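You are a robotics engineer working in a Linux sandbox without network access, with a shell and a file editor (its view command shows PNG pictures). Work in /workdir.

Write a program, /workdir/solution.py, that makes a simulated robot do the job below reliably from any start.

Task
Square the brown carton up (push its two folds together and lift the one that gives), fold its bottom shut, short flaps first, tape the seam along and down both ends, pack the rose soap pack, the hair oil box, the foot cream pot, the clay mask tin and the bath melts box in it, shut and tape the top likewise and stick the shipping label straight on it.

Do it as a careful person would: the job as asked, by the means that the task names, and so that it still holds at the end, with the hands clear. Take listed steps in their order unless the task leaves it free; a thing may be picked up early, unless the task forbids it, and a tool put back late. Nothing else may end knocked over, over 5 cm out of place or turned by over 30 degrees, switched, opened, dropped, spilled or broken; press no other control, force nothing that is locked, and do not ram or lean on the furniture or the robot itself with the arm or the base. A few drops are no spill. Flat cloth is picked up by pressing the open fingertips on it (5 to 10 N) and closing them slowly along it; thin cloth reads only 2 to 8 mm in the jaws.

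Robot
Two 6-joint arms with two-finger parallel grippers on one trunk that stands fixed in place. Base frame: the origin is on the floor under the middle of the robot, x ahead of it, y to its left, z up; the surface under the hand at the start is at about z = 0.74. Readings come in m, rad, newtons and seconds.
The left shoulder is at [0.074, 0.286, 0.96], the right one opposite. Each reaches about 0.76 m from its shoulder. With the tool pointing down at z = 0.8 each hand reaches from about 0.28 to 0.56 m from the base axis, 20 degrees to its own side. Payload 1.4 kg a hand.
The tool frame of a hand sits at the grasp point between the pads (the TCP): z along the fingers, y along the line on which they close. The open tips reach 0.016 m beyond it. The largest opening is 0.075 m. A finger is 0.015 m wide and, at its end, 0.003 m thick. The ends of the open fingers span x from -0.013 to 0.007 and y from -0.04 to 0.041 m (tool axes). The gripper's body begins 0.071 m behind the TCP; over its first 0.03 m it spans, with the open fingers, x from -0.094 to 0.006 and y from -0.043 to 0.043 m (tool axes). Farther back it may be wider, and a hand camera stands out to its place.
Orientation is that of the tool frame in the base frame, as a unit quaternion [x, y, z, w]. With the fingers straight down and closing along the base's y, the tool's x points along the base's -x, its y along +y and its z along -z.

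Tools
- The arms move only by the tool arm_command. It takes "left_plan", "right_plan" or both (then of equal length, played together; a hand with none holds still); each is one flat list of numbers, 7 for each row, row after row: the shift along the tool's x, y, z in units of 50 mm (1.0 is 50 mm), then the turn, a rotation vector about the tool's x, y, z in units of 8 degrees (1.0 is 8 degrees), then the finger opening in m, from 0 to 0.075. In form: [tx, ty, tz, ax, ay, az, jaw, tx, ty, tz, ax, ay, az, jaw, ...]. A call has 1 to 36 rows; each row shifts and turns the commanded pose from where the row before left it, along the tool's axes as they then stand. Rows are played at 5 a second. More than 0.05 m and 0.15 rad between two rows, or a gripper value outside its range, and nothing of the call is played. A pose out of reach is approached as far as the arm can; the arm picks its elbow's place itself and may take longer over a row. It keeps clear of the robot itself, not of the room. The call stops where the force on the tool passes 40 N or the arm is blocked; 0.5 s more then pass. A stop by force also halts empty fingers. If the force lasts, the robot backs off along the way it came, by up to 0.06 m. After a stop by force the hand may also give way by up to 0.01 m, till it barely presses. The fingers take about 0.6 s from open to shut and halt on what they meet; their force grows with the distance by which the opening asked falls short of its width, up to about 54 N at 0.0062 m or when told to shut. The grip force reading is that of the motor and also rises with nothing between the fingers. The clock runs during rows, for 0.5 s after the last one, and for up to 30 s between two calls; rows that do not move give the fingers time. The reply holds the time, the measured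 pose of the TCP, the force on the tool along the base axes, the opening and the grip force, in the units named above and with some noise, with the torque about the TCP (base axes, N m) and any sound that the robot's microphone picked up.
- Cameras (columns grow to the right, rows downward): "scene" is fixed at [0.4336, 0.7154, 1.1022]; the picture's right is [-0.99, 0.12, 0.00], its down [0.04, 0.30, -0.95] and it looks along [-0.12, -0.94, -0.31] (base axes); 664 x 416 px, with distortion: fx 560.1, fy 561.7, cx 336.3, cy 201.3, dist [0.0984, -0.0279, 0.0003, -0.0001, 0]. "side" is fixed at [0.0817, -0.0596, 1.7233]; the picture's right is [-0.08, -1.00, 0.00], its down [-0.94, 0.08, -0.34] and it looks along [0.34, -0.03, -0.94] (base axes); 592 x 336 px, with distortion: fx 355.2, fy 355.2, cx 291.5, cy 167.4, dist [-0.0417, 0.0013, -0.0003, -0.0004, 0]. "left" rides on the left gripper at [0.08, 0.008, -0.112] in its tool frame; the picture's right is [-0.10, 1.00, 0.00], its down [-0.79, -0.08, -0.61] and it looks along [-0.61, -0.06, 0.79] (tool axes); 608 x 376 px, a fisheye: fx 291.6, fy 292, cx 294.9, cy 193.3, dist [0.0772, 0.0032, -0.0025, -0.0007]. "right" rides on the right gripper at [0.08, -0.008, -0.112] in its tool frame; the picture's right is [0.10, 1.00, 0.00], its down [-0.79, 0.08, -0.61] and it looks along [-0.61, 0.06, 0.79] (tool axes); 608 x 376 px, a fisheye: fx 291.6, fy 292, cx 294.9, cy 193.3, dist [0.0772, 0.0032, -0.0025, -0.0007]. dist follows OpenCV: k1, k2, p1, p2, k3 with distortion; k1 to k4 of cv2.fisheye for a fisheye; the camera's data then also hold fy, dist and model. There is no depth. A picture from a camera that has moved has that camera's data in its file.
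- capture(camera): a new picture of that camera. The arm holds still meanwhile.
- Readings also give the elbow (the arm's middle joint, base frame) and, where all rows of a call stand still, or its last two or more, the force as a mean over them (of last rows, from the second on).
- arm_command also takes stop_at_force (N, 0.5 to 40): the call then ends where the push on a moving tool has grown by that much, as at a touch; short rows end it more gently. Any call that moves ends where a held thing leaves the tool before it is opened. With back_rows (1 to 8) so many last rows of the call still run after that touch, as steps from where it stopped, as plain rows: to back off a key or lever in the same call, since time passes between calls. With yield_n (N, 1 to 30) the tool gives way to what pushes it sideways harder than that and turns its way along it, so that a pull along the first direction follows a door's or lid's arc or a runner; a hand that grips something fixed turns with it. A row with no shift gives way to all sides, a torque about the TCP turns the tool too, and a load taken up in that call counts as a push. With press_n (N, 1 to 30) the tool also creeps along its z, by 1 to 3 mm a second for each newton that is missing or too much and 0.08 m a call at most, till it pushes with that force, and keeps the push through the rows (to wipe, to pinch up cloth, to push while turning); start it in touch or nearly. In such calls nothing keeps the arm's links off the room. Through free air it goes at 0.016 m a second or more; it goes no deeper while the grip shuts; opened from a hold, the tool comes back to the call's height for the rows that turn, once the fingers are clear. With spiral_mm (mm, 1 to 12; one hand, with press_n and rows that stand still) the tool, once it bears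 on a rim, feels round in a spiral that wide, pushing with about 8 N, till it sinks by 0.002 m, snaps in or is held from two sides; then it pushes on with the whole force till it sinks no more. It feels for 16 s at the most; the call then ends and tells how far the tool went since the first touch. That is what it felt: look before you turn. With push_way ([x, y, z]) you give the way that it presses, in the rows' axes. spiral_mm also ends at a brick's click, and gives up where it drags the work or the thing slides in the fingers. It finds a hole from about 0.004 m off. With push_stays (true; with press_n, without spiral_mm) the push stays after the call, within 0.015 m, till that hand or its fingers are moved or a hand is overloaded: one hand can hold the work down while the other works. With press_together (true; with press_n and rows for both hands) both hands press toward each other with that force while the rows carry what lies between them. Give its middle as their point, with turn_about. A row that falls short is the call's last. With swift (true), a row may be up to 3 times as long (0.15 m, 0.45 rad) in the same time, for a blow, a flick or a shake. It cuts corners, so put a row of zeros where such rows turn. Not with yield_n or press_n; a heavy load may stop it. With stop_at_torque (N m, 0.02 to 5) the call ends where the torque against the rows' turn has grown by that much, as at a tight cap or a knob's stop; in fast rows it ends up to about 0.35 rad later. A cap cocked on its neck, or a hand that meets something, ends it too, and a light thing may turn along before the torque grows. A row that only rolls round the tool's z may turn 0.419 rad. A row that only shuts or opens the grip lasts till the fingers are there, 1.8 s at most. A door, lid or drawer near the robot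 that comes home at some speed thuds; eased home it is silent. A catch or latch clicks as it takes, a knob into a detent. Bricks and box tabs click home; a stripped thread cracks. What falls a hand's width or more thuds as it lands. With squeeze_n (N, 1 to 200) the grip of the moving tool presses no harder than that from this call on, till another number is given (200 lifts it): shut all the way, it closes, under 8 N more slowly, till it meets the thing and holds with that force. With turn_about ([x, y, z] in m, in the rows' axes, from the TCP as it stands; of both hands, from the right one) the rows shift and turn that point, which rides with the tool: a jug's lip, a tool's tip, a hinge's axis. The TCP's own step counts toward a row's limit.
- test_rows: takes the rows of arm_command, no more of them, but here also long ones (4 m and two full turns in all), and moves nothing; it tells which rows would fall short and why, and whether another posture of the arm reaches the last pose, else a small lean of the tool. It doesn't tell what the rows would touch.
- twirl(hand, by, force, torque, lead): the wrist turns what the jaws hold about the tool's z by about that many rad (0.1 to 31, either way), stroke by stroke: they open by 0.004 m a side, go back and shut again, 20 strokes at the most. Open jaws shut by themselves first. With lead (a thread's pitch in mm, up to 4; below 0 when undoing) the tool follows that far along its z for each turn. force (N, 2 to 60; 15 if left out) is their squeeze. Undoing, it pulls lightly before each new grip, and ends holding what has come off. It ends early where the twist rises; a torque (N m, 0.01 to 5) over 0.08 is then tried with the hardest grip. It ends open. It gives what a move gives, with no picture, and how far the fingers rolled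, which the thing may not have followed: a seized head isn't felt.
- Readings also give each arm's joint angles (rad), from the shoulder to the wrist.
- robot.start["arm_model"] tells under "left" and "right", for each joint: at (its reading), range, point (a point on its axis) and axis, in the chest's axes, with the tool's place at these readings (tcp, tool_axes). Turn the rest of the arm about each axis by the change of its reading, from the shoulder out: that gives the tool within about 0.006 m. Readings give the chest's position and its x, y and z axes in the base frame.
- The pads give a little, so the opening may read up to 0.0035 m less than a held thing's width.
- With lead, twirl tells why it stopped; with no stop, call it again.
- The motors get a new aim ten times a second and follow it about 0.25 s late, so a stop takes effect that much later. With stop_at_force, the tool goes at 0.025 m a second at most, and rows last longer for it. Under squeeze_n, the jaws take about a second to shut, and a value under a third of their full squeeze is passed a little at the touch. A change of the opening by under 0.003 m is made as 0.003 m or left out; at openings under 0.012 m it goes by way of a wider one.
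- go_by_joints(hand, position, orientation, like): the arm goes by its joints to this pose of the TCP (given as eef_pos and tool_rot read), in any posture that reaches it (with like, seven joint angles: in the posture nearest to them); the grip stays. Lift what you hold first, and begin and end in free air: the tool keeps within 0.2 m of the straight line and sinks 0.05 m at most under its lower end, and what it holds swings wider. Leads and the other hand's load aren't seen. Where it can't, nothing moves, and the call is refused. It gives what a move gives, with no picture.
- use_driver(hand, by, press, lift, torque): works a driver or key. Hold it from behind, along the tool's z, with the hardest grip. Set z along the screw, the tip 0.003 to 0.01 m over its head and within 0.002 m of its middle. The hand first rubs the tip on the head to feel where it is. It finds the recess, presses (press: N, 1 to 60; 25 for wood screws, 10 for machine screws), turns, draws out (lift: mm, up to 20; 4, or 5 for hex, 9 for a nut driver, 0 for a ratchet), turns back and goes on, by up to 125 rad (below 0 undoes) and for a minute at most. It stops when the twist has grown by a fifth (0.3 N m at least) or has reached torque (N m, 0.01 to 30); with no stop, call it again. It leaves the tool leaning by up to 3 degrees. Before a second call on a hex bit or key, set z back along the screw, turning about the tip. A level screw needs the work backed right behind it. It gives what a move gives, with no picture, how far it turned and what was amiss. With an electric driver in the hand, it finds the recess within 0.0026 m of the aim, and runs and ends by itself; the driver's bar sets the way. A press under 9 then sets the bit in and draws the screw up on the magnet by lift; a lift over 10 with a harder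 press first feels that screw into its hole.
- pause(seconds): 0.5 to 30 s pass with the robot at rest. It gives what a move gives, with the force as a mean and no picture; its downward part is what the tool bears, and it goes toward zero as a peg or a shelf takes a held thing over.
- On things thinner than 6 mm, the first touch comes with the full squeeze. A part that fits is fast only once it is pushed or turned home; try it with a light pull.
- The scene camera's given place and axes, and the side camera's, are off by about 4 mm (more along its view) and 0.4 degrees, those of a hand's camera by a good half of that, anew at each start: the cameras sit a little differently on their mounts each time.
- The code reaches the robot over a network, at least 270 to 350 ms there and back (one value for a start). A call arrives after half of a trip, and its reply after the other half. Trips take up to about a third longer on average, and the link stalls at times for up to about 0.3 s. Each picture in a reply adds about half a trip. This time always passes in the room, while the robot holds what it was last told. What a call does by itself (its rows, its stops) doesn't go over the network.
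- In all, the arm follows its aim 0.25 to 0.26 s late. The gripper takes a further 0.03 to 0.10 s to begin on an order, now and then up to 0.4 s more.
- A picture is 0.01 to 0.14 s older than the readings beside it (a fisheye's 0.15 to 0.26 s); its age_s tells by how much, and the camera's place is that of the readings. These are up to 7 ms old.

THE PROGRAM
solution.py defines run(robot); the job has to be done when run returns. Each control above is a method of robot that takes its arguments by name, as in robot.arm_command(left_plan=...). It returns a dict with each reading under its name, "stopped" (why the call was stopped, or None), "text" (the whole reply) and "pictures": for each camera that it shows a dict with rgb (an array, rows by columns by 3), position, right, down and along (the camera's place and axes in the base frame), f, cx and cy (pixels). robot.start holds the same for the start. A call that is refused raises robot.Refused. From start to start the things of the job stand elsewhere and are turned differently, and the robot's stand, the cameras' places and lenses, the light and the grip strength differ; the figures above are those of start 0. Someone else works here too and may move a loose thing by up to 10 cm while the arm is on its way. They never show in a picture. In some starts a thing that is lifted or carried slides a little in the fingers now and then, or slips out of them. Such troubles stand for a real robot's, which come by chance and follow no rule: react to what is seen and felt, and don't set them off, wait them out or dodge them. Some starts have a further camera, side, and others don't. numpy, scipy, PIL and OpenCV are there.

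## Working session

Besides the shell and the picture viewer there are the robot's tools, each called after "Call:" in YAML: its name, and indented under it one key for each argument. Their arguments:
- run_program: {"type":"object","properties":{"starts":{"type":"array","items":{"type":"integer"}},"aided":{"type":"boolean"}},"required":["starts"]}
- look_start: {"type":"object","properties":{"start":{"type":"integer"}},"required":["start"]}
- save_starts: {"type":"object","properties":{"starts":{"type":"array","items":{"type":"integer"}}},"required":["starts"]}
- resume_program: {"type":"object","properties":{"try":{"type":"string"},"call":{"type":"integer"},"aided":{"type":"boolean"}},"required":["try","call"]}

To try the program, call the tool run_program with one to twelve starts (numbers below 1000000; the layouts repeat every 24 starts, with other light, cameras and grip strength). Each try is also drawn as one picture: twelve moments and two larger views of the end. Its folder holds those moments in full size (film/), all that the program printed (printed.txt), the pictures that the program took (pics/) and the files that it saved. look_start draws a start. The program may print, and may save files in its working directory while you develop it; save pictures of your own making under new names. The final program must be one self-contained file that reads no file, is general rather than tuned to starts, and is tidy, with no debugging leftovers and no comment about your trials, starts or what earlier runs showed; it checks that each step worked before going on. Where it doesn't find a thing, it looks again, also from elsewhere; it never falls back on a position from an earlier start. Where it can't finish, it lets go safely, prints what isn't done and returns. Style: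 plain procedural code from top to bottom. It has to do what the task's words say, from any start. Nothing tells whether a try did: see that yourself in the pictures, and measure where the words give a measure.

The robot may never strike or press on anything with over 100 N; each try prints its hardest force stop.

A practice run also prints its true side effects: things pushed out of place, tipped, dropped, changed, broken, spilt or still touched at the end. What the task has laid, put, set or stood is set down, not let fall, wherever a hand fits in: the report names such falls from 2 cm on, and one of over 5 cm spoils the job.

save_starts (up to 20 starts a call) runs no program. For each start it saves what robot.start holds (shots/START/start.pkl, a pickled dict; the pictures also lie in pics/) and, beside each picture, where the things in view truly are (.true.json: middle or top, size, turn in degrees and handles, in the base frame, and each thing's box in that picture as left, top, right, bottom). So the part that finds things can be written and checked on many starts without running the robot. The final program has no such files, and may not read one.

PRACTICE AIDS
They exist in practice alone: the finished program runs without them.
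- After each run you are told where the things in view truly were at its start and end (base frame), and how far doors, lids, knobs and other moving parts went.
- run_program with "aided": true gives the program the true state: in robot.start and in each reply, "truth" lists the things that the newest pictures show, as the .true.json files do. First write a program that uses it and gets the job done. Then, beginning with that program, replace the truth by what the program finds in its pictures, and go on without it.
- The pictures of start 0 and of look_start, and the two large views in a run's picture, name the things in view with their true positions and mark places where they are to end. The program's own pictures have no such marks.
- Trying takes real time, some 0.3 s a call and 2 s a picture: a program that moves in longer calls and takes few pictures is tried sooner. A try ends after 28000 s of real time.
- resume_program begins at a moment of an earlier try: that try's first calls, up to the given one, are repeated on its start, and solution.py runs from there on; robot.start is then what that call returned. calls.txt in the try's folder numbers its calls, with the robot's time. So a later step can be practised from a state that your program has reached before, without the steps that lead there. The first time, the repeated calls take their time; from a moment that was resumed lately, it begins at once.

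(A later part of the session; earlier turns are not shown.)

View /workdir/tmp/a.png

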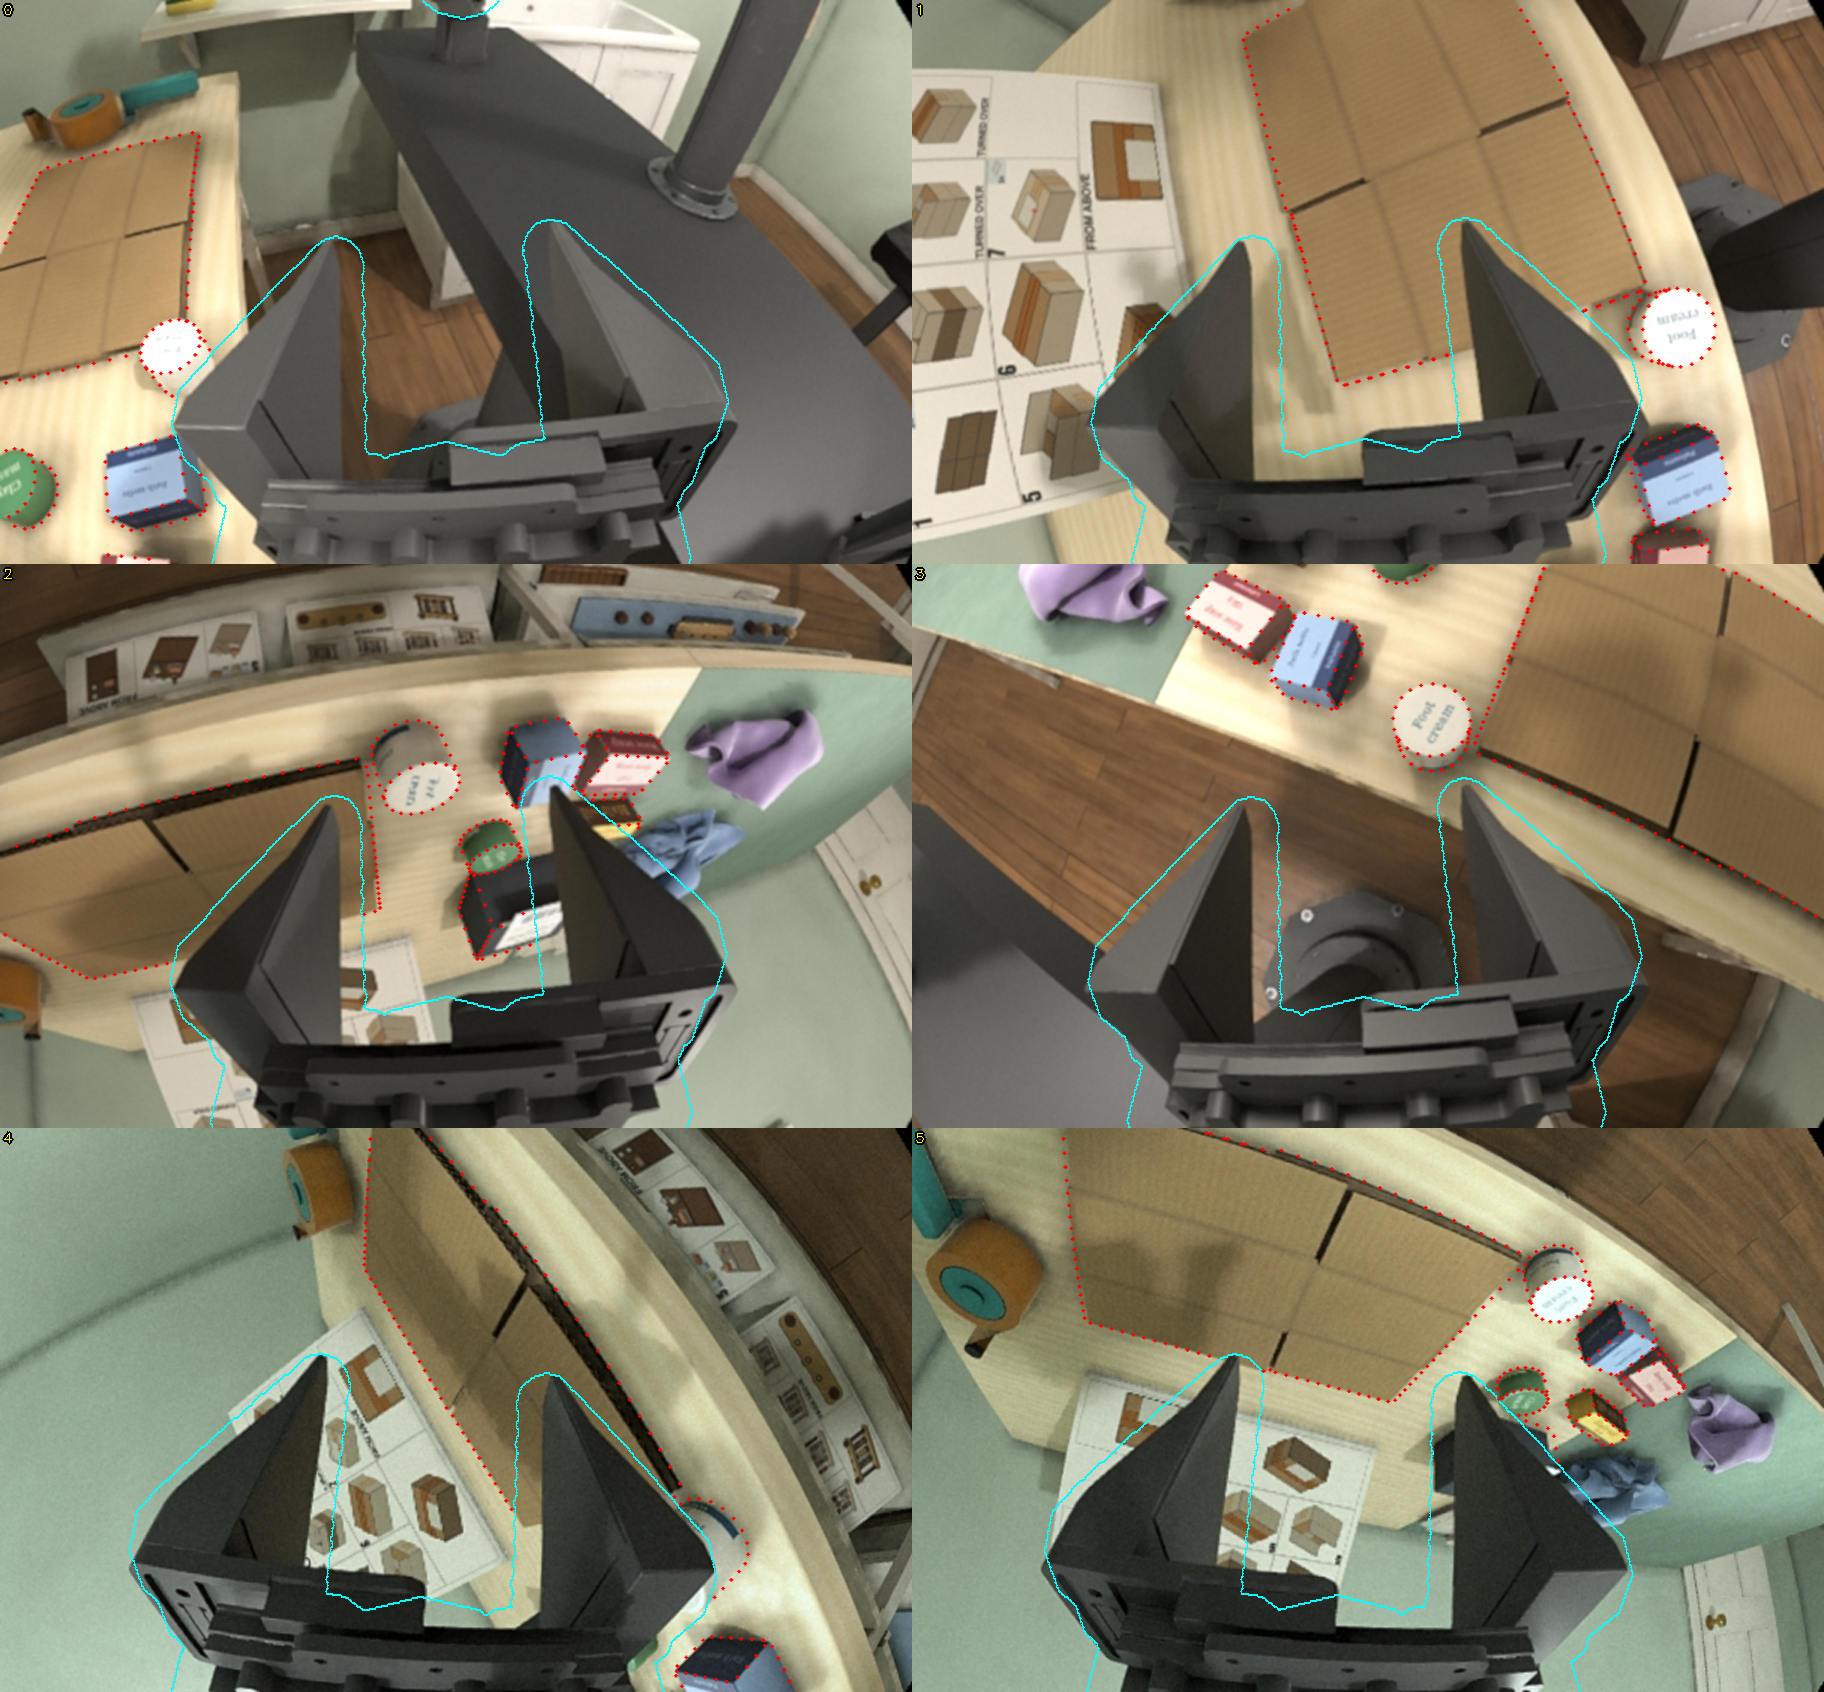

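```bash
cd /workdir && ls && wc -l src/*.py && cat src/p1_base.py src/p2_world.py
```

```text
__pycache__
ba.py
ba2.py
body.py
build.py
cal.py
crop.py
dev.py
exp
fitter.py
gen_poses.py
geo.py
gunm.py
kin.py
last.sh
lib.py
model.py
off.py
pics
runs
sh2.py
sheet.py
shots
solution.py
src
start0
steps.py
tab.py
tmp
tools_m.py
   39 src/dev.py
  216 src/p1_base.py
  129 src/p2_world.py
  210 src/p3_motion.py
   85 src/p4_vision.py
  187 src/p5_fit.py
  152 src/p6_survey.py
 1018 total
"""Square up a flat carton, shut and tape it, pack it, seal it and label it.

Poses are 4 x 4 matrices in the base frame. Lengths are in metres, and angles
in degrees except for the joints.
"""
import itertools

import cv2
import numpy as np
from scipy.spatial.distance import cdist
from scipy.spatial.transform import Rotation

X, Y, Z = np.eye(3)
TABLE = 0.74
HANDS = ("left", "right")
OTHER = {"left": "right", "right": "left"}
SIDE = {"left": 1, "right": -1}
OPEN = 0.075

# What is known of the robot and of the room, kept up to date during the job.
S = {}


class Failed(Exception):
    """A step could not be done."""


# ------------------------------------------------------------------ geometry

def unit(v):
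    v = np.asarray(v, float)
    return v / (np.linalg.norm(v, axis=-1, keepdims=True) + 1e-12)


def cos(degrees):
    return np.cos(np.radians(degrees))


def sin(degrees):
    return np.sin(np.radians(degrees))


def wrap(degrees, period=360):
    return (degrees + period / 2) % period - period / 2


def turn(axis, degrees):
    k = np.cross(np.eye(3), unit(axis))
    a = np.asarray(degrees, float)[..., None, None]
    return np.eye(3) + sin(a) * k + (1 - cos(a)) * (k @ k)


def frame(p=(0, 0, 0), R=np.eye(3)):
    p = np.asarray(p, float)
    T = np.zeros(np.broadcast_shapes(p.shape[:-1], R.shape[:-2]) + (4, 4))
    T[..., :3, :3], T[..., :3, 3], T[..., 3, 3] = R, p, 1
    return T


def flat(x, y, yaw, z=0.0):
    """A level frame."""
    return frame(np.stack(np.broadcast_arrays(x, y, z), -1), turn(Z, yaw))


def heading(T):
    return np.degrees(np.arctan2(T[1, 0], T[0, 0]))


def nudge(six):
    """A frame from a shift and a rotation vector in degrees."""
    return frame(six[:3], Rotation.from_rotvec(np.radians(six[3:])).as_matrix())


def inverse(T):
    return np.linalg.inv(T)


def apply(T, points):
    return np.asarray(points) @ np.swapaxes(T[..., :3, :3], -1, -2) + (
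        T[..., None, :3, 3] if np.ndim(points) > 1 else T[..., :3, 3])


def shifted(T, by):
    return frame(by) @ T


def turned(T, point, axis, degrees):
    return frame(point, turn(axis, degrees)) @ frame(-np.asarray(point)) @ T


def apart(A, B):
    """Distance and angle between two poses."""
    angle = Rotation.from_matrix(A[:3, :3].T @ B[:3, :3]).magnitude()
    return np.linalg.norm(A[:3, 3] - B[:3, 3]), np.degrees(angle)


def blend(A, B, t):
    v = Rotation.from_matrix(A[:3, :3].T @ B[:3, :3]).as_rotvec()
    R = A[:3, :3] @ Rotation.from_rotvec(v * t).as_matrix()
    return frame(A[:3, 3] + (B[:3, 3] - A[:3, 3]) * t, R)


def pointing(z, x):
    """Tool axes with the fingers along z and the camera on the side of x."""
    z = unit(z)
    x = unit(x - z * np.dot(x, z))
    return np.c_[x, np.cross(z, x), z]


def tip_at(point, R, x=0.0, y=0.0):
    """The pose that puts the spot (x, y) of the fingers' end on a point."""
    return frame(point - R @ [x, y, 0.016], R)


def grid(*values):
    return np.array(list(itertools.product(*values)), float)


# ---------------------------------------------------------------- kinematics

LINKS = np.array([[0, 0, 0], [0.02, 0, 0], [0, 0, 0.264], [0.245, 0, 0.06],
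                  [0.074, 0, 0], [0, 0, 0]])
LOWEST = np.array([-2.583, -1.536, 0.035, -1.536, 0.035, -2.059])
HIGHEST = np.array([3.019, 2.059, 3.054, 1.536, 3.107, 2.059])
STIFFNESS = np.array([250, 280, 200, 16, 14.5, 8])
FLANGE = frame([0.1663, 0, -0.044], turn(Y, 90))


def arm_base(hand):
    return np.array([0.06, 0.3 * SIDE[hand], 0.96])


def chain(hand, q):
    """Tool pose, joint places and joint axes of the ideal arm."""
    side = SIDE[hand]
    angles = np.degrees(q) - [0, 0, 90, 0, 90, 0]
    p = arm_base(hand) + np.zeros(angles.shape[:-1] + (3,))
    R = turn(Z, 0 * angles[..., 0])
    places, axes = [], []
    for k, axis in enumerate((-side * Z, Y, Y, Y, side * Z, -side * X)):
        p = p + R @ LINKS[k]
        places.append(p)
        axes.append(R @ axis)
        R = R @ turn(axis, angles[..., k])
    return frame(p, R) @ FLANGE, np.stack(places, -2), np.stack(axes, -2)


def solve_arm(hand, T):
    """Joint angles of the ideal arm for a pose, and the stretch to spare."""
    side = SIDE[hand]
    x, z = T[..., :3, 0], T[..., :3, 2]
    wrist = (T @ inverse(FLANGE))[..., :3, 3] - arm_base(hand)
    out = unit(wrist * [1, 1, 0])
    pitch = np.arctan2(-z[..., 2], (z * out).sum(-1))
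    pitch = np.where(pitch < -2, pitch + 2 * np.pi, pitch)
    swing = np.arcsin(np.clip((z * np.cross(Z, out)).sum(-1), -1, 1))
    down = -np.sin(pitch)[..., None] * out - np.cos(pitch)[..., None] * Z
    roll = np.arctan2((np.cross(down, x) * z).sum(-1), (down * x).sum(-1))
    r = (wrist * out).sum(-1) - 0.02 - 0.074 * np.cos(pitch)
    h = wrist[..., 2] + 0.074 * np.sin(pitch)
    upper, fore = 0.264, np.hypot(0.245, 0.06)
    bend = np.arccos(np.clip(
        (r * r + h * h - upper ** 2 - fore ** 2) / (2 * upper * fore), -1, 1))
    shoulder = np.arctan2(r, h) - np.arctan2(
        fore * np.sin(bend), upper + fore * np.cos(bend))
    elbow = bend + np.arctan2(0.06, 0.245)
    q = np.stack([-side * np.arctan2(out[..., 1], out[..., 0]), shoulder, elbow,
                  pitch - shoulder - elbow + np.pi / 2, np.pi / 2 + side * swing,
                  -side * roll], -1)
    return q, upper + fore - np.hypot(r, h)


def joint_error(hand, q, fault):
    """How far the joints truly are from their readings: offset, sag and play."""
    T, places, axes = chain(hand, q)
    lumps = np.concatenate([(places[..., 1:4, :] + places[..., 2:5, :]) / 2,
                            places[..., 4:5, :],
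                            apply(T, [[-0.03, 0, -0.09]])], -2)
    weights = 9.81 * np.triu(np.ones((5, 5))) * [1.4, 1.0, 0.45, 0.4, 0.7]
    lever = weights @ lumps - weights.sum(1)[:, None] * places[..., 1:, :]
    torque = (np.cross(Z, lever) * axes[..., 1:, :]).sum(-1)
    error = np.zeros(np.shape(q)) + fault[:6]
    error[..., 1:] += fault[18:23] * torque + fault[23:28] * np.tanh(torque / 0.05)
    return np.radians(error)


def footing(hand, fault):
    return frame(arm_base(hand)) @ nudge(fault[6:12]) @ frame(-arm_base(hand))


def true_chain(hand, q, fault=None):
    """Where the tool and the joints truly are at these readings."""
    fault = S["fault"][hand] if fault is None else fault
    T, places, _ = chain(hand, q + joint_error(hand, q, fault))
    base = footing(hand, fault)
    return base @ T, apply(base, places)


def joints_for(hand, T):
    """The readings at which the tool truly has a pose, and the room left (rad)."""
    fault = S["fault"][hand]
    true, spare = solve_arm(hand, inverse(footing(hand, fault)) @ T)
    q = true - joint_error(hand, true, fault)
    low, high = np.minimum(q, true) - LOWEST, HIGHEST - np.maximum(q, true)
    return q, np.minimum(np.minimum(low, high).min(-1), 10 * spare)


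def loaded(hand, T, force, point=None):
    """The pose to ask of the soft joints so that at T a point pushes with a force."""
    q = joints_for(hand, T)[0]
    at, places, axes = chain(hand, q)
    point = apply(T, [0, 0, 0.016]) if point is None else point
    bent = chain(hand, q + np.cross(axes, point - places) @ force / STIFFNESS)[0]
    return T @ inverse(at) @ bent


# -------------------------------------------------------- shapes and clearance
# The robot and what it holds are balls (x, y, z, radius), and the things of the
# room are blocks (frame, half sizes, whether round).

HALF_LENGTH, HALF_WIDTH, HALF_HEIGHT = 0.105, 0.075, 0.048
FLAP, BOARD = 0.075, 0.0035
WALLS = ("near", "right", "far", "left")
ROBOT_FRAME = [(frame([0, 0, 0.78]), np.array([0.15, 0.45, 0.10]), False)]


def block(x, y, z, T=np.eye(4), is_round=False):
    """The block that spans three ranges in a frame."""
    spans = np.array([x, y, z], float)
    return T @ frame(spans.mean(1)), np.abs(spans[:, 1] - spans[:, 0]) / 2, is_round


def moved(T, blocks):
    return [(T @ F, half, is_round) for F, half, is_round in blocks]


def carton_blocks(shear=90, upper=(0, 0, 0, 0), lower=(0, 0, 0, 0)):
    """Walls and flaps about the carton's middle: x along it, z through the tube."""
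    slant = np.array([cos(shear), sin(shear), 0])
    a, b = (HALF_LENGTH + BOARD / 2) * X, (HALF_WIDTH + BOARD / 2) * slant
    blocks = []
    for k, (middle, along) in enumerate(((-b, X), (a, slant), (b, -X), (-a, -slant))):
        wall = frame(middle, np.c_[along, np.cross(Z, along), Z])
        half = (HALF_LENGTH, HALF_WIDTH)[k % 2]
        hinge = HALF_HEIGHT - 0.004 * (k % 2)
        thick = (-BOARD / 2, BOARD / 2)
        blocks.append(block((-half - BOARD, half + BOARD), thick, (-hinge, hinge), wall))
        half -= 0.003 * (k % 2)
        for up, angles in ((1, upper), (-1, lower)):
            fold = wall @ frame(up * hinge * Z, turn(X, -up * angles[k]))
            blocks.append(block((-half, half), thick, (0, up * FLAP), fold))
    return blocks


def rod(a, b, radius, end_radius=None):
    end_radius = end_radius or radius
    n = int(np.linalg.norm(np.subtract(b, a)) / min(radius, end_radius)) + 2
    return np.c_[np.linspace(a, b, n), np.linspace(radius, end_radius, n)]


def hand_balls(opening):
    """Fingers, gripper body and camera in the tool frame."""
    finger = np.vstack([rod((0, 0, 0.011), (0, 0.012, -0.055), 0.007, 0.014),
                        rod((-0.002, 0, 0.011), (-0.042, 0.008, -0.04), 0.007, 0.014),
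                        rod((-0.042, 0.01, -0.045), (-0.08, 0.014, -0.06), 0.014),
                        rod((-0.02, 0.012, -0.055), (-0.04, 0.012, -0.055), 0.015)])
    finger[:, 1] += opening / 2
    body = [rod((-0.074, y, -0.083), (-0.014, y, -0.083), 0.023)
            for y in (-0.025, 0, 0.025)]
    return np.vstack([finger, finger * [1, -1, 1, 1], *body,
                      rod((-0.044, 0, -0.11), (-0.044, 0, -0.18), 0.038),
                      rod((0, 0, -0.125), (0.07, 0, -0.122), 0.011),
                      [[0.085, 0, -0.119, 0.022]]])


def put(T, balls):
    places = apply(T, balls[:, :3])
    return np.concatenate([places, np.broadcast_to(balls[:, 3:], places[..., :1].shape)], -1)


def arm_balls(hand, q, opening=None, with_load=True):
    """All balls of an arm at joint readings q (one posture or many)."""
    T, places = true_chain(hand, q)
    own = hand_balls(max(S["jaw"][hand], width(hand)) if opening is None else opening)
    if with_load and S["held"][hand] is not None:
        own = np.vstack([own, S["held"][hand]])
    t = np.linspace(0, 1, 7)[:, None]
    links = np.concatenate([places[..., [k], :] * (1 - t) + places[..., [k + 1], :] * t
                            for k in (1, 2, 3)], -2)
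    links = np.concatenate([links, np.full(links[..., :1].shape, 0.047)], -1)
    return np.concatenate([put(T, own), links], -2)


def block_gap(balls, blocks):
    gap = np.full(balls.shape[:-2], 1.0)
    for T, half, is_round in blocks:
        local = np.abs((balls[..., :3] - T[:3, 3]) @ T[:3, :3])
        if is_round:
            local[..., 0], local[..., 1] = np.hypot(local[..., 0], local[..., 1]), 0
        out = local - half
        away = np.linalg.norm(np.maximum(out, 0), axis=-1) + np.minimum(out.max(-1), 0)
        gap = np.minimum(gap, (away - balls[..., 3]).min(-1))
    return gap


def ball_gap(balls, others):
    each = balls.reshape(-1, 4)
    gaps = (cdist(each[:, :3], others[:, :3]) - others[:, 3]).min(1) - each[:, 3]
    return gaps.reshape(balls.shape[:-1]).min(-1)


def clearance(hand, q, opening=None, skip=()):
    """The gap between an arm and all that is not named in skip."""
    balls = arm_balls(hand, q, opening)
    blocks = [b for name, some in S["things"].items() if name not in skip for b in some]
    gap = block_gap(balls, blocks + ROBOT_FRAME)
    if "table" not in skip:
        gap = np.minimum(gap, (balls[..., 2] - balls[..., 3]).min(-1) - TABLE)
    if "arm" not in skip:
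        gap = np.minimum(gap, ball_gap(balls, arm_balls(OTHER[hand], joints(OTHER[hand]))))
    return gap


def ease(hand, poses, opening=None, skip=()):
    """How comfortable each pose is, in metres of clearance or of reach."""
    q, room = joints_for(hand, np.asarray(poses))
    return np.minimum(room * 0.1, clearance(hand, q, opening, skip))


def choose(hand, poses_of, options, opening=None, skip=(), enough=0.015):
    """The first option whose poses are all comfortable, or else the best one."""
    best, chosen = -np.inf, None
    for option in options:
        poses = np.array(poses_of(*option))
        if joints_for(hand, poses)[1].min() * 0.1 <= best:
            continue
        score = ease(hand, poses, opening, skip).min()
        if score > best + 0.001:
            best, chosen = score, tuple(option)
        if best >= enough:
            break
    #D log("choose", hand, poses_of.__name__, np.array(chosen), "ease %.3f" % best)
    return chosen, best
```

```bash
cd /workdir && cat src/p3_motion.py src/p4_vision.py src/p5_fit.py
```

```text
# -------------------------------------------------------------------- motion

def joints(hand):
    reading = S["reading"]
    T = frame(reading[hand + "_eef_pos"],
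              Rotation.from_quat(reading[hand + "_tool_rot"]).as_matrix())
    return solve_arm(hand, T)[0]


def pose(hand):
    return true_chain(hand, joints(hand))[0]


def width(hand):
    return S["reading"][hand + "_width"]


def force(hand):
    return np.array(S["reading"][hand + "_force"])


def rebase(hand):
    """Take the place where the arm stands as the place where it is told to be."""
    S["sent"][hand] = chain(hand, joints(hand))[0]
    S["aim"][hand] = pose(hand)
    S["trim"][hand] = np.zeros(6)


def note(reply):
    S["reading"] = reply
    S["heard"] += [line for line in reply["text"].splitlines() if line.startswith("heard")]


def play(paths, **options):
    """Run through joint readings, row by row. Tells whether all rows were played."""
    plans = {}
    for hand, path in paths.items():
        q = np.clip(np.array(path) + S["trim"][hand], LOWEST + 0.005, HIGHEST - 0.005)
        plans[hand] = []
        for T in chain(hand, q)[0]:
            step = inverse(S["sent"][hand]) @ T
            spin = Rotation.from_matrix(step[:3, :3]).as_rotvec(degrees=True)
            plans[hand].append([*step[:3, 3] / 0.05, *spin / 8, S["jaw"][hand]])
            S["sent"][hand] = T
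    for first in range(0, len(path), 36):
        rows = {hand + "_plan": np.ravel(plan[first:first + 36]).tolist()
                for hand, plan in plans.items()}
        note(S["robot"].arm_command(**rows, **options))
        if S["reading"]["stopped"]:
            for hand in paths:
                rebase(hand)
            return False
    return True


def move(left=None, right=None, step=0.025, **options):
    """Move one hand or both in straight lines through a pose or a list of poses."""
    ways = {hand: np.reshape(way, (-1, 4, 4))
            for hand, way in zip(HANDS, (left, right)) if way is not None}
    dense = {hand: [] for hand in ways}
    for goals in zip(*ways.values()):
        sizes = np.array([apart(S["aim"][h], T) for h, T in zip(ways, goals)])
        rows = int((sizes / [step, min(6, step * 400)]).max()) + 1
        for hand, T in zip(ways, goals):
            dense[hand] += [blend(S["aim"][hand], T, (k + 1) / rows) for k in range(rows)]
            S["aim"][hand] = T
    paths = {}
    for hand, poses in dense.items():
        q, room = joints_for(hand, np.array(poses))
        #D check_path(hand, q, room)
        if room.min() < -0.25:
            for each in ways:
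                rebase(each)
            raise Failed("a place is out of reach of the %s arm" % hand)
        paths[hand] = np.clip(q, LOWEST, HIGHEST)
    return play(paths, **options)


def settle(*hands, within=0.0015):
    """In free air, trim the joints' aims until the hands are where they should be."""
    for _ in range(2):
        paths = {}
        for hand in hands:
            distance, angle = apart(pose(hand), S["aim"][hand])
            if distance > within or angle > 1.2:
                q = joints_for(hand, S["aim"][hand])[0]
                trim = S["trim"][hand] + 0.8 * (q - joints(hand))
                S["trim"][hand] = np.clip(trim, -0.04, 0.04)
                paths[hand] = [q, q]
        if paths:
            play(paths)


def go(hand, way, **options):
    """Move in straight lines to a free place and arrive there exactly."""
    done = move(**{hand: way}, **options)
    if done:
        settle(hand)
    return done


def slide(hand, by, **options):
    return move(**{hand: shifted(S["aim"][hand], by)}, **options)


def grip(hand, opening, **options):
    S["jaw"][hand] = opening
    note(S["robot"].arm_command(**{hand + "_plan": [0.0] * 6 + [opening]}, **options))
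    if S["reading"]["stopped"]:
        rebase(hand)


def wait(seconds):
    note(S["robot"].pause(seconds=seconds))


def joint_line(hand, a, b):
    """Postures from a to b, close enough together to be rows."""
    steps = np.diff(chain(hand, np.linspace(a, b, 21))[0], axis=0)
    shift = np.linalg.norm(steps[:, :3, 3], axis=1).max()
    spin = np.linalg.norm(steps[:, :3, :3], axis=(1, 2)).max() / np.sqrt(2)
    rows = max(20 * shift / 0.035, 20 * spin / 0.135, np.abs(b - a).max() / 0.13)
    return np.linspace(a, b, int(rows) + 2)[1:]


def plan(hand, start, goal, opening, skip):
    """Corner postures of a free way, found by growing a tree from each end."""
    ends = np.array([start, goal])
    tight = clearance(hand, ends, opening, skip) - 0.003

    def free(a, b):
        q = joint_line(hand, a, b)
        needed = (tight + 0.04 * cdist(q, ends)).min(1)
        return (clearance(hand, q, opening, skip) > np.minimum(needed, 0.025)).all()

    def way_back(tree, k):
        return [] if k is None else [tree[k][0]] + way_back(tree, tree[k][1])

    def nearest(tree, q):
        return int(cdist([q], [node for node, _ in tree]).argmin())

    random = np.random.default_rng(0)
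    trees = [[(start, None)], [(goal, None)]]
    way = [start, goal] if free(start, goal) else None
    for k in range(1500):
        if way:
            break
        mine, theirs = trees[k % 2], trees[1 - k % 2]
        middle = start + (goal - start) * random.random() - [0, 0.15, 0.1, 0, 0, 0]
        sample = np.clip(random.normal(middle, 0.3 + k / 1500), LOWEST + 0.05, HIGHEST - 0.05)
        sample[2] = max(sample[2], 0.4)
        i = nearest(mine, sample)
        towards = sample - mine[i][0]
        q = mine[i][0] + towards * min(1, random.uniform(0.1, 0.8) / np.linalg.norm(towards))
        if free(mine[i][0], q):
            mine.append((q, i))
            j = nearest(theirs, q)
            if free(q, theirs[j][0]):
                way = way_back(mine, len(mine) - 1)[::-1] + way_back(theirs, j)
                way = way[::-1] if k % 2 else way
    if not way:
        raise Failed("no free way for the %s arm" % hand)
    corners = [0]
    while corners[-1] < len(way) - 1:
        i = corners[-1]
        corners.append(next(j for j in range(len(way) - 1, i, -1)
                            if j == i + 1 or free(way[i], way[j])))
    return [way[i] for i in corners]


def travel(hand, goal, opening=None, skip=(), exact=True):
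    """Go round everything to a pose in free air."""
    end, room = joints_for(hand, goal)
    if room < -0.1:
        raise Failed("a place is out of reach of the %s arm" % hand)
    widest = max(width(hand), S["jaw"][hand], opening or 0)
    if opening is not None:
        S["jaw"][hand] = opening
    for _ in range(3):
        start = joints_for(hand, S["aim"][hand])[0]
        corners = plan(hand, start, np.clip(end, LOWEST, HIGHEST), widest, skip)
        path = [q for a, b in zip(corners, corners[1:]) for q in (*joint_line(hand, a, b), b)]
        S["aim"][hand] = goal
        #D log("travel", hand, len(corners), "corners", len(path), "rows")
        if play({hand: path}):
            if exact:
                settle(hand)
            return
        slide(hand, 0.02 * Z)
    raise Failed("the %s arm is held up on its way" % hand)


def park(hand):
    """Take a hand out of the way and out of the pictures."""
    T = frame([0.24, 0.42 * SIDE[hand], 1.03], pointing([0.3, 0.1 * SIDE[hand], -1], -X))
    if apart(S["aim"][hand], T)[0] > 0.02:
        travel(hand, T, exact=False)


def begin(robot):
    S.clear()
    S.update(robot=robot, reading=robot.start, heard=[], things={}, places={},
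             sent={}, aim={}, trim={}, mount={}, fixed={}, white={},
             fault={hand: np.zeros(28) for hand in HANDS},
             jaw=dict.fromkeys(HANDS, OPEN), held=dict.fromkeys(HANDS))
    for hand in HANDS:
        rebase(hand)
        S["mount"][hand] = inverse(pose(hand)) @ given_frame(robot.start["pictures"][hand])


# ------------------------------------------------------------------ pictures

def given_frame(shot):
    R = np.array([shot["right"], shot["down"], shot["along"]], float).T
    return frame(shot["position"], Rotation.from_matrix(R).as_matrix())


def camera_frame(pic, fault):
    """Where a camera truly was, given the faults of its arm or of its stand."""
    if pic["name"] in HANDS:
        tool = true_chain(pic["name"], pic["q"], fault)[0]
        return tool @ S["mount"][pic["name"]] @ nudge(fault[12:18])
    return pic["given"] @ nudge(fault)


def project(pic, points, T=None):
    T = pic["T"] if T is None else T
    seen = (points - T[:3, 3]) @ T[:3, :3]
    k = pic["dist"]
    if pic["model"] == "fisheye":
        r = np.hypot(seen[..., 0], seen[..., 1]) + 1e-12
        t = np.arctan2(r, seen[..., 2])
        scale = t * np.polyval([*k[::-1], 1], np.minimum(t * t, 2.5)) / r
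        x, y = seen[..., 0] * scale, seen[..., 1] * scale
    else:
        depth = np.maximum(seen[..., 2], 1e-3)
        a, b = seen[..., 0] / depth, seen[..., 1] / depth
        r2 = np.minimum(a * a + b * b, 1.5)
        scale = np.polyval([k[4], k[1], k[0], 1], r2)
        x = a * scale + 2 * k[2] * a * b + k[3] * (r2 + 2 * a * a)
        y = b * scale + 2 * k[3] * a * b + k[2] * (r2 + 2 * b * b)
    return np.stack([pic["f"] * x + pic["cx"], pic["fy"] * y + pic["cy"]], -1)


def sight_lines(pic, pixels):
    """Directions through pixels, in the camera's axes."""
    K = np.array([[pic["f"], 0, pic["cx"]], [0, pic["fy"], pic["cy"]], [0, 0, 1]])
    lens = cv2.fisheye if pic["model"] == "fisheye" else cv2
    plain = lens.undistortPoints(np.reshape(pixels, (-1, 1, 2)).astype(float), K, pic["dist"])
    return unit(np.c_[plain[:, 0], np.ones(len(plain))])


def develop(pic):
    """Place the camera by the present calibration, and blot out the robot."""
    name = pic["name"]
    pic["T"] = camera_frame(pic, S["fault"].get(name, np.zeros(6)))
    pic["eye"] = pic["T"][:3, 3]
    pic["free"] = np.ones(pic["rgb"].shape[:2], np.uint8)
    for hand, (q, opening) in pic["arms"].items():
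        balls = arm_balls(hand, q, opening, with_load=False)
        balls = balls if pic["held"][hand] is None else np.vstack(
            [balls, put(true_chain(hand, q)[0], pic["held"][hand])])
        balls[:, 3] += 0.002 if hand == name else 0.007
        rays = balls[:, :3] - pic["eye"]
        balls = balls[unit(rays) @ pic["T"][:3, 2] > 0.2]
        rays = balls[:, :3] - pic["eye"]
        across = unit(np.cross(rays, pic["T"][:3, 1]))
        rim = sum(wave(np.arange(0, 360, 30))[:, None] * side[:, None]
                  for wave, side in ((cos, across), (sin, unit(np.cross(rays, across)))))
        outlines = project(pic, balls[:, None, :3] + 1.05 * balls[:, None, 3:] * rim)
        for outline in outlines[np.linalg.norm(rays, axis=1) > 1.5 * balls[:, 3]]:
            cv2.fillConvexPoly(pic["free"], outline.clip(-9999, 9999).astype(np.int32), 0)
    logs = np.log(cv2.GaussianBlur(pic["rgb"].astype(np.float32), (0, 0), 0.7) + 8)
    pic["tone"] = logs @ np.float32([[1 / 3, 1, 0], [1 / 3, -1, 1], [1 / 3, 0, -1]])
    return pic


def snap(name):
    """A new picture. Its tone holds brightness, redness and yellowness as logarithms."""
    shot = S["robot"].capture(camera=name)["pictures"][name]
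    pic = {key: shot[key] for key in ("rgb", "f", "cx", "cy")}
    pic.update(name=name, given=given_frame(shot), fy=shot.get("fy", shot["f"]),
               model=shot.get("model"), dist=np.array(shot.get("dist", np.zeros(5)), float),
               arms={hand: (joints(hand), width(hand)) for hand in HANDS},
               held=dict(S["held"]))
    if name in HANDS:
        pic["q"] = solve_arm(name, pic["given"] @ inverse(S["mount"][name]))[0]
    #D keep_pic(pic)
    return develop(pic)


def fixed_cameras():
    return [name for name in S["robot"].start["pictures"] if name not in HANDS]


# ------------------------------------------------- fitting shapes to pictures

def prism(corners):
    """Face normals, edges and the two faces at each edge of a unit prism."""
    n = len(corners)
    ring = np.c_[corners, np.zeros(n)]
    middles = (ring + np.roll(ring, -1, 0)) / 2
    normals = np.vstack([middles / (middles ** 2).sum(1)[:, None], Z, -Z])
    edges, faces = [], []
    for k in range(n):
        a, b = ring[k], ring[(k + 1) % n]
        edges += [(a + Z, b + Z), (a - Z, b - Z), (a - Z, a + Z)]
        faces += [(k, n), (k, n + 1), (k, (k - 1) % n)]
    return normals, np.array(edges), np.array(faces)


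PRISMS = {False: prism(np.array([[1, 1], [-1, 1], [-1, -1], [1, -1]])),
          True: prism(1.005 * np.c_[cos(np.arange(20) * 18), sin(np.arange(20) * 18)])}


def crosses(eye, ends, shape):
    """Which of the lines from the eye to the ends pass through a block."""
    T, half, is_round = shape
    normals = PRISMS[is_round][0] / np.maximum(half - 0.0005, 0.0002) @ T[:3, :3].T
    rate = (ends - eye) @ normals.T + 1e-12
    t = (1 - normals @ (eye - T[:3, 3])) / rate
    enter, leave = np.where(rate < 0, t, 0).max(1), np.where(rate > 0, t, 1).min(1)
    return enter < leave


def in_view(pic, points):
    """Pixels of points, and whether they are in the picture and not behind the robot."""
    pixels = project(pic, points)
    column, row = np.moveaxis(np.round(pixels).astype(int), -1, 0)
    rows, columns = pic["free"].shape
    inside = (column > 2) & (column < columns - 3) & (row > 2) & (row < rows - 3)
    inside &= unit(points - pic["eye"]) @ pic["T"][:3, 2] > (0.4 if pic["name"] in HANDS else 0.7)
    column, row = column * inside, row * inside
    return (row, column), inside & (pic["free"][row, column] > 0)


def edge_marks(pic, blocks, cover):
    """Marks along the edges that should show: their block, place on it and direction."""
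    marks = []
    for k, (T, half, is_round) in enumerate(blocks):
        normals, edges, faces = PRISMS[is_round]
        eye = apply(inverse(T), pic["eye"])
        facing = (normals @ (eye / half) > 1)[faces].sum(1)
        sharp = (half.min() > 0.005) & ~(is_round & (faces[:, 1] < len(normals) - 2))
        spacing = max(0.007, 9 * np.linalg.norm(eye) / pic["f"])
        for a, b in edges[(facing == 1) | (facing == 2) & sharp] * half:
            length = np.linalg.norm(b - a)
            n = int(length / spacing + 0.5) or int(is_round and length > 0.003)
            marks += [[k, *(a + (b - a) * (i + 0.5) / n), *(b - a) / length] for i in range(n)]
    marks = np.array(marks).reshape(-1, 7)
    points = mark_points(blocks, marks)
    rays = unit(points - pic["eye"])
    keep = in_view(pic, points)[1]
    for k, shape in enumerate(blocks):
        keep &= (marks[:, 0] == k) | ~crosses(pic["eye"], points + 0.02 * rays, shape)
    for shape in cover:
        keep &= ~crosses(pic["eye"], points - 0.002 * rays, shape)
    return marks[keep]


def mark_points(blocks, marks, along=0.0):
    T = np.array([shape[0] for shape in blocks])[marks[:, 0].astype(int)]
    return np.einsum("nij,nj->ni", T[:, :3, :3], marks[:, 1:4] + along * marks[:, 4:]) + T[:, :3, 3]


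def find_edges(pic, blocks, marks, reach):
    """For each mark the best edge within reach pixels: its pixel, normal and weight."""
    at = project(pic, mark_points(blocks, marks))
    along = unit(project(pic, mark_points(blocks, marks, 0.001)) - at)
    normal = along[:, ::-1] * [1, -1]
    offsets = np.arange(-reach - 1.5, reach + 1.6, 0.5)
    spots = (at[:, None, None] + offsets[:, None, None] * normal[:, None, None]
             + np.arange(-2, 3)[:, None] * along[:, None, None])
    maps = np.float32(spots.reshape(len(at), -1, 2))
    tone = cv2.remap(pic["tone"], maps, None, cv2.INTER_LINEAR).reshape(len(at), -1, 5, 3).mean(2)
    free = cv2.remap(pic["free"], maps, None, cv2.INTER_NEAREST).reshape(len(at), -1, 5).min(2)
    change = np.linalg.norm((tone[:, 4:] - tone[:, :-4]) * [0.5, 2.2, 1.3], axis=2)
    change *= free[:, 4:] * free[:, :-4]
    before, here, after = change[:, :-2], change[:, 1:-1], change[:, 2:]
    offsets = offsets[3:-3]
    score = (np.minimum(here, 0.3) ** 0.7 * (here >= before) * (here > after)
             * np.exp(-0.85 * (offsets / reach) ** 2))
    best = np.arange(len(at)), score.argmax(1)
    fine = 0.25 * (after - before)[best] / np.maximum((2 * here - after - before)[best], 1e-6)
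    weight = np.clip((here[best] - 0.03) / 0.08, 0, 1) * (score[best] > 0)
    return at + normal * (offsets[best[1]] + np.clip(fine, -1, 1))[:, None], normal, weight


def robust_step(misses, v, prior, spread, weights, scale):
    """One Gauss-Newton step that pays little heed to misses well over scale."""
    now = misses(v)
    slopes = np.array([(misses(v + d) - now) * 1000 for d in np.diag(spread) / 1000]).T
    step = np.zeros(len(v))
    for _ in range(6):
        w = weights / (1 + ((now + slopes @ step) / scale) ** 2) / (2.5 * scale) ** 2
        normal = slopes.T @ (slopes * w[:, None]) + np.eye(len(v))
        step = -np.linalg.solve(normal, slopes.T @ (now * w) + (v - prior) / spread)
    return v + step * spread, now + slopes @ step, spread * np.diag(np.linalg.inv(normal)) ** 0.5


def sightings(pics, blocks, cover, reach):
    found = []
    for k, pic in enumerate(pics):
        marks = edge_marks(pic, blocks, cover)
        if len(marks):
            found.append((k, marks, *find_edges(pic, blocks, marks, reach)))
    return found


def edge_misses(pics, frames, blocks, found):
    return np.concatenate([
        ((project(pics[k], mark_points(blocks, marks), frames[k]) - pixels) * normals).sum(1)
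        for k, marks, pixels, normals, _ in found])


def fit(pics, shape, guess, spread, cover=(), reaches=(8, 5, 3, 2.5)):
    """Fit shape(*values) to the edges. Gives the values, the share of edges met and the doubt."""
    v, spread = np.array(guess, float), np.array(spread, float)
    frames = [pic["T"] for pic in pics]
    for reach in reaches:
        found = sightings(pics, shape(*v), cover, reach)
        if not found:
            return v, 0.0, spread
        weights = np.concatenate([each[-1] for each in found])
        v, left, doubt = robust_step(lambda w: edge_misses(pics, frames, shape(*w), found),
                                     v, np.array(guess), spread, weights, 0.3 * reach)
    return v, (weights * (np.abs(left) < 1.4)).sum() / (len(weights) + 10), doubt


def white_of(pics):
    """The tone of the bare table in the pictures of one camera."""
    spots = grid(np.arange(0.36, 0.6, 0.01), np.arange(-0.55, 0.15, 0.01), [TABLE])
    tones = np.vstack([pic["tone"][row[seen], column[seen]]
                       for pic in pics for (row, column), seen in [in_view(pic, spots)]])
    tones = tones[(tones[:, 0] > np.median(tones[:, 0]) - 0.1)
                  & (tones[:, 2] > np.percentile(tones[:, 2], 15))]
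    return np.median(tones[tones[:, 1] < np.percentile(tones[:, 1], 60)], 0)


def likeness(pic, colours):
    """How much each pixel is like one of some colours (mean tone, spread)."""
    tone = pic["tone"] - np.float32(S["white"][pic["name"]])
    return np.max([np.exp(-0.5 * (((tone - np.float32(mean)) / np.float32(spread)) ** 2).sum(2))
                   for mean, spread in colours], 0)


def filling(blocks, n=4):
    """Points that fill some blocks."""
    points = []
    for T, half, is_round in blocks:
        cube = grid(*[np.linspace(-0.85, 0.85, n) if size > 0.006 else [0] for size in half])
        if is_round:
            cube = cube[np.hypot(cube[:, 0], cube[:, 1]) < 0.95]
        points.append(apply(T, cube * half))
    return np.vstack(points)


def colour_scores(pics, maps, points, cover=()):
    """For each set of points (sets, points, 3), how well it lies on its colour."""
    total, count = 0.0, 0.15 * points.shape[1]
    for pic, like in zip(pics, maps):
        pixels, seen = in_view(pic, points)
        for shape in cover:
            seen &= ~crosses(pic["eye"], points.reshape(-1, 3), shape).reshape(seen.shape)
        total, count = total + (like[pixels] * seen).sum(1), count + seen.sum(1)
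    return total / count


def search(pics, parts, places, steps, cover=()):
    """The level place (x, y, yaw) at which coloured parts (points, colours) show best."""
    maps = [[likeness(pic, colours) for pic in pics] for _, colours in parts]
    places, steps = np.array(places, float), np.array(steps, float)
    for keep in (6, 3, 1, 1):
        frames = flat(*places.T)
        scores = np.mean([colour_scores(pics, like, apply(frames, points), cover)
                          for (points, _), like in zip(parts, maps)], 0)
        best = places[np.argsort(-scores)[:keep]]
        steps = steps / 2
        places = (best[:, None] + grid(*[(-d, 0, d) if d else (0,) for d in steps])).reshape(-1, 3)
    return best[0], scores.max()
```

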